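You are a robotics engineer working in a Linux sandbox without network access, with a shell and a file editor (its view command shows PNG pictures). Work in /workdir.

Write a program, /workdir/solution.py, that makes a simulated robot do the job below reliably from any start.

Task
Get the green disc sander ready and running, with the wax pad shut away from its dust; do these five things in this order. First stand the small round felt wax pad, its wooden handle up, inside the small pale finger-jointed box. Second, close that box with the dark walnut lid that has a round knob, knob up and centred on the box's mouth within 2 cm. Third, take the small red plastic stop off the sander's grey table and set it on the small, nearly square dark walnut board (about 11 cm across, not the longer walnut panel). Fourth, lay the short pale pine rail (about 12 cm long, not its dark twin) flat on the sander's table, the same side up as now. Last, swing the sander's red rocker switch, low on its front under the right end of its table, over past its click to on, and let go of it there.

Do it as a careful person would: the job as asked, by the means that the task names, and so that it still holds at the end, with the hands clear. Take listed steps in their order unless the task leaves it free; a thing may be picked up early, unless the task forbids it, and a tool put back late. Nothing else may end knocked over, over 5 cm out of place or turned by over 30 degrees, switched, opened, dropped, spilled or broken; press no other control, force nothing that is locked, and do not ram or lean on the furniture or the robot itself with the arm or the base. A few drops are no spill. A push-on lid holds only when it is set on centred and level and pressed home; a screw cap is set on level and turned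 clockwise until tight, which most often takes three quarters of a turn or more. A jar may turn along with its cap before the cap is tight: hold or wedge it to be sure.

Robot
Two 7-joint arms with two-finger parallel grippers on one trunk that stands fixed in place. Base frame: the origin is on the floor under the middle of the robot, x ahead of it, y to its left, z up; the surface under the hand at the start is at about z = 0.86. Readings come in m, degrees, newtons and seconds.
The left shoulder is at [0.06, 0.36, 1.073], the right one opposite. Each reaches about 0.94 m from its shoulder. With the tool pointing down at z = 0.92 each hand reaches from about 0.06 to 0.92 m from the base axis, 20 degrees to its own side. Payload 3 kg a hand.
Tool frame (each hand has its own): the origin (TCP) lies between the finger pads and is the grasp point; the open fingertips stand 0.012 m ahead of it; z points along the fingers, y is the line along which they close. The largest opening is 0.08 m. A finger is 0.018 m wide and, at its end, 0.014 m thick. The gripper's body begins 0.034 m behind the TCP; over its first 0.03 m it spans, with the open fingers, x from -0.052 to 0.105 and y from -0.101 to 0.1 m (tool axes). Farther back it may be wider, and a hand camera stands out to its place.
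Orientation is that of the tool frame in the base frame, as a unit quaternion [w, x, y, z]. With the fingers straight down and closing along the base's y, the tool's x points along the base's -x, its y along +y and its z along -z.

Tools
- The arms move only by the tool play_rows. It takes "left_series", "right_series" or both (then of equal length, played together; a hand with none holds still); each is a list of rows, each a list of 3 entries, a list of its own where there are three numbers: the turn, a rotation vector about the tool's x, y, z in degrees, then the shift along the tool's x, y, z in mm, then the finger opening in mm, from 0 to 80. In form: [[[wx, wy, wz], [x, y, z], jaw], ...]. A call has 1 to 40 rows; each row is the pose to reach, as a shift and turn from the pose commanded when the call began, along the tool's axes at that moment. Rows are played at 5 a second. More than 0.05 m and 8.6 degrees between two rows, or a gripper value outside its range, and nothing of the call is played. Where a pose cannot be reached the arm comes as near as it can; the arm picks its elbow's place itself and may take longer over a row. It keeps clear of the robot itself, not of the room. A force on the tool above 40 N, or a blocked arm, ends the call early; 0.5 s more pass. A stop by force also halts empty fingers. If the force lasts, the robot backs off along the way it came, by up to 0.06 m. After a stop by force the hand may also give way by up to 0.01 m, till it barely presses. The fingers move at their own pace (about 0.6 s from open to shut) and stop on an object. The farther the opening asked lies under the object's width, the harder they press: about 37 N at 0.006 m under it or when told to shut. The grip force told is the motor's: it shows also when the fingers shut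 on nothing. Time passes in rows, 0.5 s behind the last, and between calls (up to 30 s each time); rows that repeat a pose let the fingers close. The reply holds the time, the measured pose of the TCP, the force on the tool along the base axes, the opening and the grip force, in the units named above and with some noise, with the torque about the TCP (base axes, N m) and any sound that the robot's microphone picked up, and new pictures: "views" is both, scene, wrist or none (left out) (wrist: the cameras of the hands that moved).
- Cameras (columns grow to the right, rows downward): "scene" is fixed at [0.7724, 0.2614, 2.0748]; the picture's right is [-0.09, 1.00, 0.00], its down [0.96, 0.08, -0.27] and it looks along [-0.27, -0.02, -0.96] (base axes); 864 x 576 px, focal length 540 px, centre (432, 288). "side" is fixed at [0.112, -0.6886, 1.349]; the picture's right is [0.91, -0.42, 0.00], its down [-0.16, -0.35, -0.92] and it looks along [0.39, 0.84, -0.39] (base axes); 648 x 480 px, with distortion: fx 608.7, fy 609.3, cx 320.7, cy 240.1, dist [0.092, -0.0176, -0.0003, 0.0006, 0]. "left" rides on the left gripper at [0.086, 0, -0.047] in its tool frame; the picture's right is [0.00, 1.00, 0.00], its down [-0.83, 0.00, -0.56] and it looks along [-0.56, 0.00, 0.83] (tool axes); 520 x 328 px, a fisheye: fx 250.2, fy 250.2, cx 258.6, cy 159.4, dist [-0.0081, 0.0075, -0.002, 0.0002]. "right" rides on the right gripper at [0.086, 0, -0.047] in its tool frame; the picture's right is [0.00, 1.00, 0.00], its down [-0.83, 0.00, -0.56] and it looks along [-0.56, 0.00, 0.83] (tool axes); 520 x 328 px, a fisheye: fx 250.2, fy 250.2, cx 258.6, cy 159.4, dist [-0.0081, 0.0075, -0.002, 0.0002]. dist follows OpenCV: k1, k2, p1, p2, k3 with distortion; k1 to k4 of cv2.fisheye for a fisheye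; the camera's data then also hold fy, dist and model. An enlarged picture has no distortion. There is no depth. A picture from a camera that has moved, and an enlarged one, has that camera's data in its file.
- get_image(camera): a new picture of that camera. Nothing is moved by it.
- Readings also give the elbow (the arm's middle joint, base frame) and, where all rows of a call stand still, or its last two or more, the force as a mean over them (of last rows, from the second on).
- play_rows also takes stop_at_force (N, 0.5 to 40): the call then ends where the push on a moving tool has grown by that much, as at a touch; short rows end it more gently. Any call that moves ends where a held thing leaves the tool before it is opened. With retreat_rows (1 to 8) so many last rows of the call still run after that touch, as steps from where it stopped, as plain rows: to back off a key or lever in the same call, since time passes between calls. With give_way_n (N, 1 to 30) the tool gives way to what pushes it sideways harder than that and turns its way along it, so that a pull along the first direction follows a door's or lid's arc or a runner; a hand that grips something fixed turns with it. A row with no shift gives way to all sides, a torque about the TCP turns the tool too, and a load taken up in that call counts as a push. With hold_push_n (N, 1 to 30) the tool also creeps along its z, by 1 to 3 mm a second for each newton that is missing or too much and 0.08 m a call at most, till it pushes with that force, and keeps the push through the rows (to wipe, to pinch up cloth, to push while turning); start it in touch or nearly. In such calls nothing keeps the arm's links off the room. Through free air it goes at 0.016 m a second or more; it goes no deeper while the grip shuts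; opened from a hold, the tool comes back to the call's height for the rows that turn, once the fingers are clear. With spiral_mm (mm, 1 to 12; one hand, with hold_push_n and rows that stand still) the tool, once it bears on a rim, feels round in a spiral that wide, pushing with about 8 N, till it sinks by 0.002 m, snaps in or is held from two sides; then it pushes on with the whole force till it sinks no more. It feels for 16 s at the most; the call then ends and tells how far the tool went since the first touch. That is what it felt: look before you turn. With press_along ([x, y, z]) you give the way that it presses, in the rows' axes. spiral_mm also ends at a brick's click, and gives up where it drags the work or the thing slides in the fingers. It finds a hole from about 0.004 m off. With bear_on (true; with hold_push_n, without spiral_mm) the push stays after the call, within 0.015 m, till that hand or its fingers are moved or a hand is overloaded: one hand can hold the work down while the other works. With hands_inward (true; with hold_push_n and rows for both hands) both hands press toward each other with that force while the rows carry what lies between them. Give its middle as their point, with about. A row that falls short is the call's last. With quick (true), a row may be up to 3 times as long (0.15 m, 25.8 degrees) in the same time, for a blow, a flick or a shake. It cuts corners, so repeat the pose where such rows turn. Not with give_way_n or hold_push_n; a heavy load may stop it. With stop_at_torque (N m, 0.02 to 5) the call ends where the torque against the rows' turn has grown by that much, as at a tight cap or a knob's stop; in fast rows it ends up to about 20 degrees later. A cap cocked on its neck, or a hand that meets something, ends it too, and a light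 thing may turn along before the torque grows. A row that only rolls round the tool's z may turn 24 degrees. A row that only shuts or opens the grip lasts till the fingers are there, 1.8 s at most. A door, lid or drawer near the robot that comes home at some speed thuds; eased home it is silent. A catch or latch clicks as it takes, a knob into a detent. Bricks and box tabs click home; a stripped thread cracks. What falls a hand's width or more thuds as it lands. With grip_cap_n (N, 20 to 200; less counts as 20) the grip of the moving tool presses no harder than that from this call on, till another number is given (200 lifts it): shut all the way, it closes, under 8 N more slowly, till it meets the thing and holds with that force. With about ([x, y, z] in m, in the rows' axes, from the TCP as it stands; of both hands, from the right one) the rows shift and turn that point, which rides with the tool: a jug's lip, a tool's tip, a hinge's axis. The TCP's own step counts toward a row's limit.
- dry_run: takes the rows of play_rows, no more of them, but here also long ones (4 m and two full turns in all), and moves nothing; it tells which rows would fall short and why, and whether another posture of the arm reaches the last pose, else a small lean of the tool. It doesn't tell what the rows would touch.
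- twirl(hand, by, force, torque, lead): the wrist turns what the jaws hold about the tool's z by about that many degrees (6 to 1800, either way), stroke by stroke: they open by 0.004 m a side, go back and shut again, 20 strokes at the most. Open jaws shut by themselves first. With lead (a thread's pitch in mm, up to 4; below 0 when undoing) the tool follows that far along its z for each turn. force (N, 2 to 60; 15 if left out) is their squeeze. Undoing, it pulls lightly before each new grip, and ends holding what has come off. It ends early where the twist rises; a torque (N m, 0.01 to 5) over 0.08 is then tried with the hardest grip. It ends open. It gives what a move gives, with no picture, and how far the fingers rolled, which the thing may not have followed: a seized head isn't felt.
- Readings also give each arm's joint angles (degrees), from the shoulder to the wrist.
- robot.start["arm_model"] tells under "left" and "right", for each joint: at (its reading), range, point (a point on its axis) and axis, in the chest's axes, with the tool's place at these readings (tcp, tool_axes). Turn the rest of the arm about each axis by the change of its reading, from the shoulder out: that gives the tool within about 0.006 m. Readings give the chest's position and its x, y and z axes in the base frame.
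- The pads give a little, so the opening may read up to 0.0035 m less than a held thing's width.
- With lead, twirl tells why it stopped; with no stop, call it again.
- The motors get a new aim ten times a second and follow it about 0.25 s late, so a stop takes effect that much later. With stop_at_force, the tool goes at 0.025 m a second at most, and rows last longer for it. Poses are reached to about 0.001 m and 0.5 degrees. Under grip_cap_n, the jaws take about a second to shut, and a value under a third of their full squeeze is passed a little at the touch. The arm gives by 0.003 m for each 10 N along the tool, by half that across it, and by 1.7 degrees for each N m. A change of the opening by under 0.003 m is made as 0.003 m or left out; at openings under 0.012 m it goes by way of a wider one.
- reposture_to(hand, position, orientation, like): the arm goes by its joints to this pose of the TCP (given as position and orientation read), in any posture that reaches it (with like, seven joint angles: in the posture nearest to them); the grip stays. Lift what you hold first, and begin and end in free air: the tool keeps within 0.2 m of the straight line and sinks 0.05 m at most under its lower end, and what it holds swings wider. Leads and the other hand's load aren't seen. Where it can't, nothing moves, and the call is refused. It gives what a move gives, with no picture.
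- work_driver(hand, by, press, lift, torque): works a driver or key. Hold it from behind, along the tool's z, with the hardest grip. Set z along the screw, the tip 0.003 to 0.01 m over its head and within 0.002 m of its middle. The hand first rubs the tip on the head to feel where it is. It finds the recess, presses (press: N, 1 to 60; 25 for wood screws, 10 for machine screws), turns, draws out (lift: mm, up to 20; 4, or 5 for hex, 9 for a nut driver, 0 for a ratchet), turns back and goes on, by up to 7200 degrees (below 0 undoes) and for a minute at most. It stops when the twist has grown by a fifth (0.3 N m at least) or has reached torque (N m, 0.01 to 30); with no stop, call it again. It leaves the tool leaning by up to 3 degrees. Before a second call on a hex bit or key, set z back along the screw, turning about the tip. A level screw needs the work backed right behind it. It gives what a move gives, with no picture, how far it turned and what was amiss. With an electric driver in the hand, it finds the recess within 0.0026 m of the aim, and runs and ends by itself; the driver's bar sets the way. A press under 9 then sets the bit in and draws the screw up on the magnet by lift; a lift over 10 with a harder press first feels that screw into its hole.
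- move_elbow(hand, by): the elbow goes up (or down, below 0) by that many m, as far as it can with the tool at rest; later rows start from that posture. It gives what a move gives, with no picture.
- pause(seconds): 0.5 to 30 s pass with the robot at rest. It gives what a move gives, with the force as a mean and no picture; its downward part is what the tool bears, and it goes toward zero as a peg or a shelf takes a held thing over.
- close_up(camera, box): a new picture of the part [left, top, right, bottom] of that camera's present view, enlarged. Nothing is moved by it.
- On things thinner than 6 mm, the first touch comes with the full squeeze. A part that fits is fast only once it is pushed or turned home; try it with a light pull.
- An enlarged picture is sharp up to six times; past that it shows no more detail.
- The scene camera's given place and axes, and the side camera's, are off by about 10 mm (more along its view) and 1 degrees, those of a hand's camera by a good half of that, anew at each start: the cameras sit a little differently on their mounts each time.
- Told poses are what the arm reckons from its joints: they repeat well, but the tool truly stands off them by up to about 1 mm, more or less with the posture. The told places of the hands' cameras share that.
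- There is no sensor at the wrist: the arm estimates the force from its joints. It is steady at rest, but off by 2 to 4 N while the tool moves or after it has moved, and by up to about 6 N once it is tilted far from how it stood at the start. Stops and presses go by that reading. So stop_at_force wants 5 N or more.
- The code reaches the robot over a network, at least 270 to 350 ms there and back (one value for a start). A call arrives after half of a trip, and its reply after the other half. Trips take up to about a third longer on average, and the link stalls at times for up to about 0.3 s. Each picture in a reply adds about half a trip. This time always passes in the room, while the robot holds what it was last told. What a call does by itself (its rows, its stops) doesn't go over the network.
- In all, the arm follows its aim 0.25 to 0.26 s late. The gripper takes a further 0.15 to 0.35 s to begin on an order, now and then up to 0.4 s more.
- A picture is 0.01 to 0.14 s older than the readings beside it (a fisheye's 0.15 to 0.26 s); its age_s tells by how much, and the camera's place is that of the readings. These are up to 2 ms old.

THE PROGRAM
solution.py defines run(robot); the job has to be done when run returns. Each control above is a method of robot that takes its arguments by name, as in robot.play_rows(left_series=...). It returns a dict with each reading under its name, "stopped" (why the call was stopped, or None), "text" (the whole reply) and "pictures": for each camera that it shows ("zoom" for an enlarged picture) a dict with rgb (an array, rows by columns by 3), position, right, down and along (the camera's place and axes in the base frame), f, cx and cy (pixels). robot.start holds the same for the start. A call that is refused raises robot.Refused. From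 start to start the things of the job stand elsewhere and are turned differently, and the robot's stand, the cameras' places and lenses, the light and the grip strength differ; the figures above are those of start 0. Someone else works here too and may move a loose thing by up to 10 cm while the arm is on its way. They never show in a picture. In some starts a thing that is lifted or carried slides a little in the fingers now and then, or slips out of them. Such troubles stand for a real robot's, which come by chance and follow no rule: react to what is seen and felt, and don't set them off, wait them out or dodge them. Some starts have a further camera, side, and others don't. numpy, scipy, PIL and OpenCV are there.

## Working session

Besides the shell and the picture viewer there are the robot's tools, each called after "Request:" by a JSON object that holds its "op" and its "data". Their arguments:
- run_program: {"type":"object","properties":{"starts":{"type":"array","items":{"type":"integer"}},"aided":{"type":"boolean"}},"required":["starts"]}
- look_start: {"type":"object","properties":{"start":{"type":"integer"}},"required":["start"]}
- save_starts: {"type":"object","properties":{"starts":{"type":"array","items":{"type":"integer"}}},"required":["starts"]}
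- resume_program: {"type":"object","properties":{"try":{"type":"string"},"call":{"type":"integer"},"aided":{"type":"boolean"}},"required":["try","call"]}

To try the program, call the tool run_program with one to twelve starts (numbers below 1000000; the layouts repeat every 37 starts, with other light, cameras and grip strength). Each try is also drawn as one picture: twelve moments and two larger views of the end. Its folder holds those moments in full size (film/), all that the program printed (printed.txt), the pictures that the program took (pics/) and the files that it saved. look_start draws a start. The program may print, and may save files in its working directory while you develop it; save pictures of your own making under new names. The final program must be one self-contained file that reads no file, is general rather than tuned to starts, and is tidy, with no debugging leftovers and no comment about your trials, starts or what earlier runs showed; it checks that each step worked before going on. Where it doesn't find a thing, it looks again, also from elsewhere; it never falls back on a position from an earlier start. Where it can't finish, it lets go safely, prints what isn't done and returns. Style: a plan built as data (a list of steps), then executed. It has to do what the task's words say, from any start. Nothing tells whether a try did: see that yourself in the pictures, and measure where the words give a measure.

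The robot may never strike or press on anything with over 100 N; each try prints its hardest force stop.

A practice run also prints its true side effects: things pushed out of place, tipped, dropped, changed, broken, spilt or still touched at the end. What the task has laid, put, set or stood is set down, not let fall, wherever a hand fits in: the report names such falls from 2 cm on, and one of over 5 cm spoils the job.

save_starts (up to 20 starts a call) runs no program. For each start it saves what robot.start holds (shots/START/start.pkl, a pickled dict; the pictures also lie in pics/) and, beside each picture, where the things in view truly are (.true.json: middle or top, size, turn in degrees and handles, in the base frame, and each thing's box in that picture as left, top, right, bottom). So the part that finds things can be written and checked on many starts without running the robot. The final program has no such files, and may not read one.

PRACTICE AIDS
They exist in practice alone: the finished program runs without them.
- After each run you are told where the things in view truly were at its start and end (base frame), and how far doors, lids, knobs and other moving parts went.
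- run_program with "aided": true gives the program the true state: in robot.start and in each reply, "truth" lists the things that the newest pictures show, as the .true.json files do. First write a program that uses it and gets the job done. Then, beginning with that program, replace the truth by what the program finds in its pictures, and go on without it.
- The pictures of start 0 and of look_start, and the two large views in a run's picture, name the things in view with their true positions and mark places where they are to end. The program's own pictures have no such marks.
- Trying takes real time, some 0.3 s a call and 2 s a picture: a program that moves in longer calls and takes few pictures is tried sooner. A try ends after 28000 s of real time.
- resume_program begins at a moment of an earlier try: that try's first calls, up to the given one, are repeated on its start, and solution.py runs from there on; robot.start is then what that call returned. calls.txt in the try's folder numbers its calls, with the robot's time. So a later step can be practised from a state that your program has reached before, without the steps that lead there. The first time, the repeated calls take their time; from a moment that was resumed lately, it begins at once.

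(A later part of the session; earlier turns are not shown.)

View /workdir/pics/a.png

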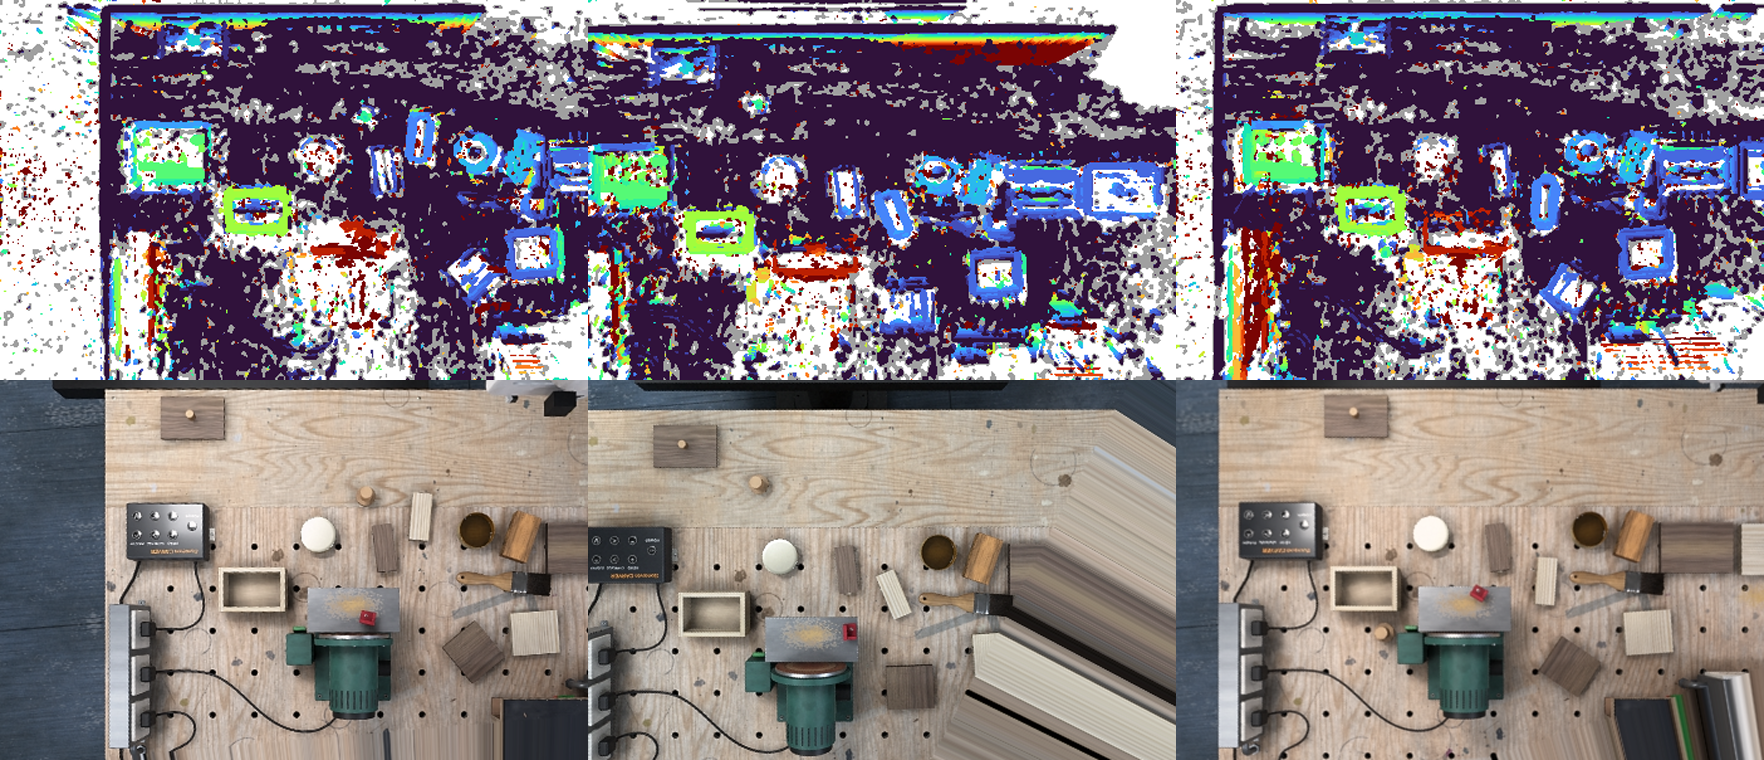

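```bash
cd /workdir && wc -l src/*.py dev/*.py && cat src/a_head.py src/b_cam.py src/c_world.py
```

```text
   25 src/a_head.py
  229 src/b_cam.py
  134 src/c_world.py
  205 src/d_see.py
  351 src/e_plan.py
   76 src/f_arm.py
  115 dev/aid1.py
   21 dev/e1.py
   21 dev/e2.py
   23 dev/e3.py
   25 dev/e4.py
   13 dev/grid.py
   28 dev/lib.py
   16 dev/mont.py
   13 dev/p1.py
   21 dev/p2.py
   25 dev/p3.py
   17 dev/p4.py
   12 dev/p5.py
   21 dev/p6.py
    5 dev/showlog.py
   14 dev/t1.py
   19 dev/t2.py
   24 dev/t3.py
   24 dev/t4.py
   14 dev/t5.py
   18 dev/t6.py
   11 dev/t7.py
   13 dev/t8.py
   24 dev/t9.py
   12 dev/tw.py
   41 dev/xlib.py
 1610 total
import contextlib
import functools
import heapq
import itertools
from dataclasses import dataclass, field, replace

import cv2
import numpy as np
from scipy import ndimage
from scipy.optimize import least_squares, minimize
from scipy.spatial.transform import Rotation
from scipy.stats import qmc

BENCH = 0.86
UP = np.array([0.0, 0.0, 1.0])
TOOL_DOWN = np.diag([-1.0, 1.0, -1.0])


def turn(axis, degrees):
    return Rotation.from_euler(axis, degrees, degrees=True).as_matrix()


def wrap(degrees, period=360):
    return (degrees + period / 2) % period - period / 2


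# ---------------------------------------------------------------- the hand's shape

def block(x, y, z):
    """The eight corners of an axis-aligned block."""
    return np.array(list(itertools.product(x, y, z)), float).reshape(2, 2, 2, 3)


def taper(x0, y0, z0, x1, y1, z1):
    """The eight corners of a block whose cross-section changes along z."""
    return np.concatenate([block(x0, y0, (z0, z0))[:, :, :1], block(x1, y1, (z1, z1))[:, :, :1]], 2)


def skin(corners, step=0.006):
    """Points that cover the faces of an eight-cornered solid."""
    grid, outer = corners, False
    for axis in range(3):
        count = int(np.ceil(np.linalg.norm(np.diff(corners, axis=axis), axis=-1).max() / step)) + 1
        share = np.linspace(0, 1, max(count, 2)).reshape([-1 if a == axis else 1 for a in range(4)])
        grid = np.take(grid, [0], axis) * (1 - share) + np.take(grid, [1], axis) * share
        outer = outer | (share == 0) | (share == 1)
    return grid[outer[..., 0]]


def finger_parts(opening):
    parts = []
    for side in (-1, 1):
        tip, root = side * (opening / 2 + np.array([[0, 0.014], [0.012, 0.026]]))
        parts += [block((-0.009, 0.009), tip, (-0.008, 0.012)),
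                  taper((-0.009, 0.009), tip, -0.008, (-0.0105, 0.0105), root, -0.022),
                  block((-0.0105, 0.0105), root, (-0.034, -0.022))]
    return parts


PALM_PARTS = [
    taper((-0.019, 0.019), (-0.093, 0.093), -0.034, (-0.022, 0.022), (-0.102, 0.102), -0.044),
    taper((-0.022, 0.022), (-0.102, 0.102), -0.044, (-0.031, 0.031), (-0.104, 0.104), -0.104),
    block((-0.053, -0.028), (-0.017, 0.017), (-0.085, -0.042)),
    block((-0.014, 0.014), (-0.014, 0.014), (-0.014, 0.014)) @ turn("y", 34) + (0.091, 0, -0.061),
    block((-0.03, 0.03), (-0.006, 0.006), (-0.006, 0.006)) @ turn("y", 28) + (0.055, 0, -0.082),
    block((-0.04, 0.04), (-0.095, 0.095), (-0.15, -0.104)),
]
PALM = np.concatenate([skin(part, 0.008) for part in PALM_PARTS])
PALM_FACE = skin(PALM_PARTS[0])


@functools.cache
def finger_skin(opening_mm):
    return np.concatenate([skin(part, 0.005) for part in finger_parts(opening_mm / 1000)])


# ---------------------------------------------------------------- cameras

class View:
    """A picture with its camera's model. `mount` corrects the camera's told pose, and
    `hidden` holds points on what blocks the view (the camera's own hand)."""

    def __init__(self, camera, picture, mount=np.zeros(6), hidden=np.zeros((0, 3))):
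        self.camera, self.rgb = camera, np.asarray(picture["rgb"], np.uint8)
        self.told_at = np.array(picture["position"], float)
        axes = np.array([picture["right"], picture["down"], picture["along"]], float).T
        self.told_axes = Rotation.from_matrix(axes).as_matrix()
        self.focal = np.array([picture["f"], picture.get("fy", picture["f"])])
        self.middle = np.array([picture["cx"], picture["cy"]]) - 0.5
        self.fisheye = picture["dist"] if picture.get("model") == "fisheye" else None
        self.remount(mount)
        self.usable = self.clear_pixels(hidden)
        self.likenesses = {}

    def remount(self, mount):
        self.at = self.told_at + self.told_axes @ mount[:3]
        self.axes = self.told_axes @ Rotation.from_rotvec(mount[3:]).as_matrix()

    def clear_pixels(self, hidden):
        usable = np.ones(self.rgb.shape[:2], np.uint8)
        if self.fisheye is not None:
            rows, columns = np.indices(usable.shape)
            usable[np.hypot(columns - self.middle[0], rows - self.middle[1]) > self.focal[0]] = 0
        hidden = hidden[(hidden - self.at) @ self.axes[:, 2] > 0.02]
        radii = self.focal[0] * 0.006 / np.linalg.norm(hidden - self.at, axis=1)
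        for (column, row), radius in zip(self.project(hidden).astype(int).tolist(), radii):
            cv2.circle(usable, (column, row), int(radius), 0, -1)
        return cv2.erode(usable, np.ones((3, 3)), borderValue=0, borderType=cv2.BORDER_CONSTANT)

    def bend(self, angle):
        return angle * (1 + sum(k * angle ** (2 * i + 2) for i, k in enumerate(self.fisheye)))

    def project(self, points):
        local = (np.asarray(points) - self.at) @ self.axes
        if self.fisheye is None:
            scale = 1 / np.maximum(local[..., 2], 1e-4)
        else:
            radius = np.hypot(local[..., 0], local[..., 1]) + 1e-12
            scale = self.bend(np.arctan2(radius, local[..., 2])) / radius
        return local[..., :2] * scale[..., None] * self.focal + self.middle

    def rays(self, pixels):
        flat = (np.asarray(pixels, float) - self.middle) / self.focal
        if self.fisheye is not None:
            radius = np.linalg.norm(flat, axis=-1, keepdims=True) + 1e-12
            angle = radius
            for _ in range(3):
                angle = angle + radius - self.bend(angle)
            flat = flat / radius * np.tan(np.minimum(angle, 1.5))
        return np.concatenate([flat, np.ones_like(flat[..., :1])], -1) @ self.axes.T

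    def on_plane(self, pixels, z):
        rays = self.rays(pixels)
        return self.at + rays * ((z - self.at[2]) / rays[..., 2])[..., None]

    def sample(self, image, points):
        """The image's values at a 2-D array of points, and which of the points are in view."""
        pixels = np.clip(self.project(points), -9, 9999).astype(np.float32)
        values = cv2.remap(image, pixels, None, cv2.INTER_LINEAR, borderMode=cv2.BORDER_REPLICATE)
        return values, cv2.remap(self.usable, pixels, None, cv2.INTER_NEAREST) > 0

    def tones(self):
        """Log brightness, redness and yellowness, each relative to the bench's wood."""
        red, green, blue = np.moveaxis(np.log(blur(self.rgb.astype(np.float32), 0.7) + 12), -1, 0)
        tones = np.dstack([(red + green + blue) / 3, 2 * (red - green), 2 * (green - blue)])
        points = WORKSPACE.points(BENCH)[::3, ::3]
        values, seen = self.sample(tones, points)
        values = values[seen & self.steep(points, 62)]
        if len(values) < 50:
            values = tones[self.usable > 0]
        wood = values[values[:, 1] + values[:, 2] > np.percentile(values[:, 1] + values[:, 2], 35)]
        return tones - np.median(wood[wood[:, 0] >= np.median(wood[:, 0])], axis=0)

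    def likeness(self, colour):
        """How much each pixel looks like one of the COLOURS."""
        if colour not in self.likenesses:
            mean, spread = np.array(COLOURS[colour], np.float32)
            self.likenesses[colour] = np.exp(-0.5 * np.sum(((blur(self.tones, 0.7) - mean) / spread) ** 2, 2))
        return self.likenesses[colour]

    def steep(self, points, degrees):
        """Which points are seen from within so many degrees of straight above."""
        ray = self.at - points
        return ray[..., 2] > np.cos(np.radians(degrees)) * np.linalg.norm(ray, axis=-1)


class Grid:
    """A level raster over the bench; rows run along x and columns along y."""

    def __init__(self, low, high, step):
        self.low, self.step = np.array(low[:2], float), step
        self.shape = tuple(np.ceil((np.array(high[:2]) - self.low) / step).astype(int) + 1)

    def place(self, cells, z):
        xy = self.low + np.asarray(cells) * self.step
        return np.concatenate([xy, np.full_like(xy[..., :1], z)], -1)

    def points(self, z):
        return self.place(np.moveaxis(np.indices(self.shape), 0, -1), z)


WORKSPACE = Grid((0.14, -0.62), (1.1, 0.86), 0.002)


def blur(image, sigma):
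    return cv2.GaussianBlur(image, (0, 0), sigma)


def grain(view, points, fine=1.0, coarse=5.0):
    """The view's band-passed log brightness on a raster of points."""
    light, seen = view.sample(np.log(view.rgb.mean(2, dtype=np.float32) + 20), points)
    return blur(light, fine) - blur(light, coarse), seen


def bench_matches(views, grid, reach):
    """Spots of the bench found in two views: (view, pixels, other view, pixels) per pair."""
    points, half, matches = grid.points(BENCH), 12, []
    flats = []
    for view in views:
        image, seen = grain(view, points)
        flats.append((image, cv2.erode((seen & view.steep(points, 52)).astype(np.uint8),
                                       np.ones((2 * half + 1,) * 2))))
    for (a, (one, seen_a)), (b, (other, seen_b)) in itertools.combinations(enumerate(flats), 2):
        both = cv2.erode(seen_a & seen_b, np.ones((3, 3)))
        edge = half + reach
        both[:edge], both[-edge:], both[:, :edge], both[:, -edge:] = 0, 0, 0, 0
        corners = cv2.goodFeaturesToTrack(np.clip(one, -0.06, 0.06), 120, 0.02, 12, mask=both, blockSize=9)
        here, there = [], []
        for column, row in (() if corners is None else corners[:, 0].astype(int)):
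            fit = cv2.matchTemplate(other[row - edge:row + edge + 1, column - edge:column + edge + 1],
                                    one[row - half:row + half + 1, column - half:column + half + 1],
                                    cv2.TM_CCOEFF_NORMED)
            i, j = np.unravel_index(fit.argmax(), fit.shape)
            if fit[i, j] > 0.75 and 0 < i < 2 * reach and 0 < j < 2 * reach:
                here.append((row, column))
                there.append((row + i - reach + vertex(*fit[i - 1:i + 2, j]),
                              column + j - reach + vertex(*fit[i, j - 1:j + 2])))
        if here:
            matches.append((views[a], views[a].project(grid.place(here, BENCH)),
                            views[b], views[b].project(grid.place(there, BENCH))))
    return matches


def vertex(before, peak, after):
    """Where the parabola through three neighbouring samples peaks."""
    return 0.5 * (before - after) / np.minimum(before - 2 * peak + after, -1e-9)


def calibrate(views, grid):
    """The corrections of the cameras' mounts that make all views agree on the bench's grain."""
    cameras = sorted({view.camera for view in views})
    spread = np.tile([0.006] * 3 + [0.012] * 3, len(cameras))

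    def mounts(values):
        found = dict(zip(cameras, (values * spread).reshape(-1, 6)))
        for view in views:
            view.remount(found[view.camera])
        return found

    def misfit(values):
        mounts(values)
        gaps = np.concatenate([a.on_plane(p, BENCH) - b.on_plane(q, BENCH) for a, p, b, q in matches])
        return np.r_[gaps[:, :2].ravel() / scale, 0.3 * values]

    values = np.zeros(len(spread))
    for reach, scales in ((26, (0.01, 0.003)), (6, (0.0015,)), (3, (0.0007,))):
        mounts(values)
        matches = bench_matches(views, grid, reach)
        for scale in scales if matches else ():
            values = least_squares(misfit, values, loss="cauchy", max_nfev=25).x
    agreeing = int((np.abs(misfit(values)) < 2).sum() // 2) if matches else 0
    return mounts(values), agreeing


# ---------------------------------------------------------------- the things

@dataclass(frozen=True, eq=False)
class Pose:
    at: np.ndarray
    axes: np.ndarray = field(default_factory=lambda: np.eye(3))

    def __matmul__(self, other):
        return Pose(self.place(other.at), self.axes @ other.axes)

    def place(self, points):
        return np.asarray(points) @ self.axes.T + self.at

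    def local(self, points):
        return (points - self.at) @ self.axes

    def inverse(self):
        return Pose(-self.at @ self.axes, self.axes.T)

    def shifted(self, by):
        return Pose(self.at + by, self.axes)

    @property
    def yaw(self):
        return np.degrees(np.arctan2(self.axes[1, 0], self.axes[0, 0]))

    @property
    def tilt(self):
        return np.degrees(np.arccos(np.clip(self.axes[2, 2], -1, 1)))


def level(x, y, z, yaw=0.0):
    return Pose(np.array([x, y, z], float), turn("z", yaw))


@dataclass(frozen=True, eq=False)
class Solid:
    """A block, or a cylinder about its own z, with these half sizes."""
    pose: Pose
    half: np.ndarray
    round: bool = False

    def moved(self, pose):
        return replace(self, pose=pose @ self.pose)

    def distance(self, points):
        x, y, z = np.moveaxis(np.abs(self.pose.local(points)), -1, 0)
        gaps = [np.hypot(x, y) - self.half[0]] if self.round else [x - self.half[0], y - self.half[1]]
        gaps.append(z - self.half[2])
        return np.sqrt(sum(np.maximum(gap, 0) ** 2 for gap in gaps)) + np.minimum(np.maximum.reduce(gaps), 0)

    def skin(self):
        points = skin(block(*[(-h, h) for h in self.half]))
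        if self.round:
            flat = points[:, :2]
            flat *= (np.abs(flat).max(1) / (np.linalg.norm(flat, axis=1) + 1e-9))[:, None]
        return self.pose.place(points)


def cuboid(x, y, z):
    ends = np.array([x, y, z]) / 1000
    return Solid(Pose(ends.mean(1)), (ends[:, 1] - ends[:, 0]) / 2)


def upright_drum(radius, z):
    return replace(cuboid((-radius, radius), (-radius, radius), z), round=True)


def level_drum(radius, x, z):
    """A cylinder whose axis runs along x at the height z."""
    return upright_drum(radius, x).moved(Pose(np.array([0, 0, z / 1000]), turn("y", 90)))


# Shapes in mm. The loose things stand on their origin; the sander's origin is the middle of
# its table, with x pointing at the disc.
SHAPES = {
    "pad": [upright_drum(14, (14, 50)), upright_drum(23, (6, 14)), upright_drum(22, (0, 6))],
    "lid": [cuboid((-75, 75), (-50, 50), (4, 12)), upright_drum(9, (12, 34)),
            cuboid((-63, 63), (-38, 38), (0, 4))],
    "box": [cuboid((-75, 75), (40, 50), (0, 60)), cuboid((-75, 75), (-50, -40), (0, 60)),
            cuboid((65, 75), (-50, 50), (0, 60)), cuboid((-75, -65), (-50, 50), (0, 60)),
            cuboid((-65, 65), (-40, 40), (0, 5))],
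    "stop": [cuboid((-16, 16), (-14, 14), (0, 8)), cuboid((-16, 16), (6, 14), (8, 30)),
             cuboid((-16, -8), (-14, 6), (8, 20))],
    "rail": [cuboid((-55, 55), (-22.5, 22.5), (0, 22))],
    "board": [cuboid((-50, 50), (-55, 55), (0, 16))],
    "sander": [cuboid((-48, 48), (-100, 100), (-10, 0)), cuboid((52, 122), (-149, -93), (-110, -30)),
               level_drum(75, (52, 64), 15), level_drum(84, (64, 78), 15), level_drum(53, (78, 235), 15),
               cuboid((8, 200), (-76, 76), (-100, -10)),
               cuboid((-22, 205), (-91, 91), (-110, -100))],
}
SKINS = {name: np.concatenate([solid.skin() for solid in shape]) for name, shape in SHAPES.items()}
MIDDLES = {name: (points.min(0) + points.max(0)) / 2 for name, points in SKINS.items()} | {"sander": np.zeros(3)}
RADII = {name: min(np.ptp(points, axis=0).max() / 2, 0.1) for name, points in SKINS.items()}
DRAWN_SOLIDS = {"sander": 3, "pad": 2}
SYMMETRY = {"pad": 1, "lid": 180, "box": 180, "stop": 360, "rail": 180, "board": 180, "sander": 360}
TABLE_HEIGHT = 0.11

# Colours as the mean and the spread of View.tones, and the spots (mm) where the things show them.
COLOURS = {
    "walnut": ((-0.48, 0.08, -0.01), (0.25, 0.07, 0.08)),
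    "pine": ((0.1, -0.1, -0.03), (0.28, 0.06, 0.08)),
    "beech": ((-0.12, 0.19, 0.26), (0.3, 0.09, 0.09)),
    "red": ((-1.0, 1.9, -0.5), (0.8, 0.6, 0.35)),
    "green": ((-0.7, -0.95, -0.1), (0.5, 0.3, 0.2)),
    "steel": ((-0.2, -0.21, -0.27), (0.6, 0.12, 0.12)),
}
SPOTS = {
    "pad": {"beech": [(0, 0, 44), (0, 0, 32), (0, 0, 20)]},
    "lid": {"walnut": list(itertools.product((-55, 55), (-30, 0, 30), (11,))), "beech": [(0, 0, 29)]},
    "box": {"pine": list(itertools.product((-50, 0, 50), (-45, 45), (58,))) + [(-70, 0, 58), (70, 0, 58)]},
    "stop": {"red": [(-10, 9, 14), (8, 10, 22), (-12, -7, 12), (9, -6, 4)]},
    "rail": {"pine": list(itertools.product((-42, 0, 42), (-12, 12), (20,)))},
    "board": {"walnut": list(itertools.product((-35, 35), (-38, 0, 38), (15,)))},
    "sander": {"green": [(87, -121, -35), (130, 0, 50), (170, 0, 50)],
               "steel": list(itertools.product((-35, 30), (-85, 85), (0,)))},
}
BENCH_TOP = Solid(level(0.9, 0, BENCH - 0.05), np.array([0.75, 2.0, 0.05]))


def solids_of(things, but=()):
    return [solid.moved(pose) for name, pose in things.items() if name not in but for solid in SHAPES[name]]


def clearance(points, solids, most=0.05):
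    """How far the points keep from the solids, counted up to `most`."""
    low, high = points.min(0), points.max(0)
    middle, radius = (low + high) / 2, np.linalg.norm(high - low) / 2
    for solid in solids:
        if solid.distance(middle) < radius + most:
            most = min(most, solid.distance(points).min())
    return most
```

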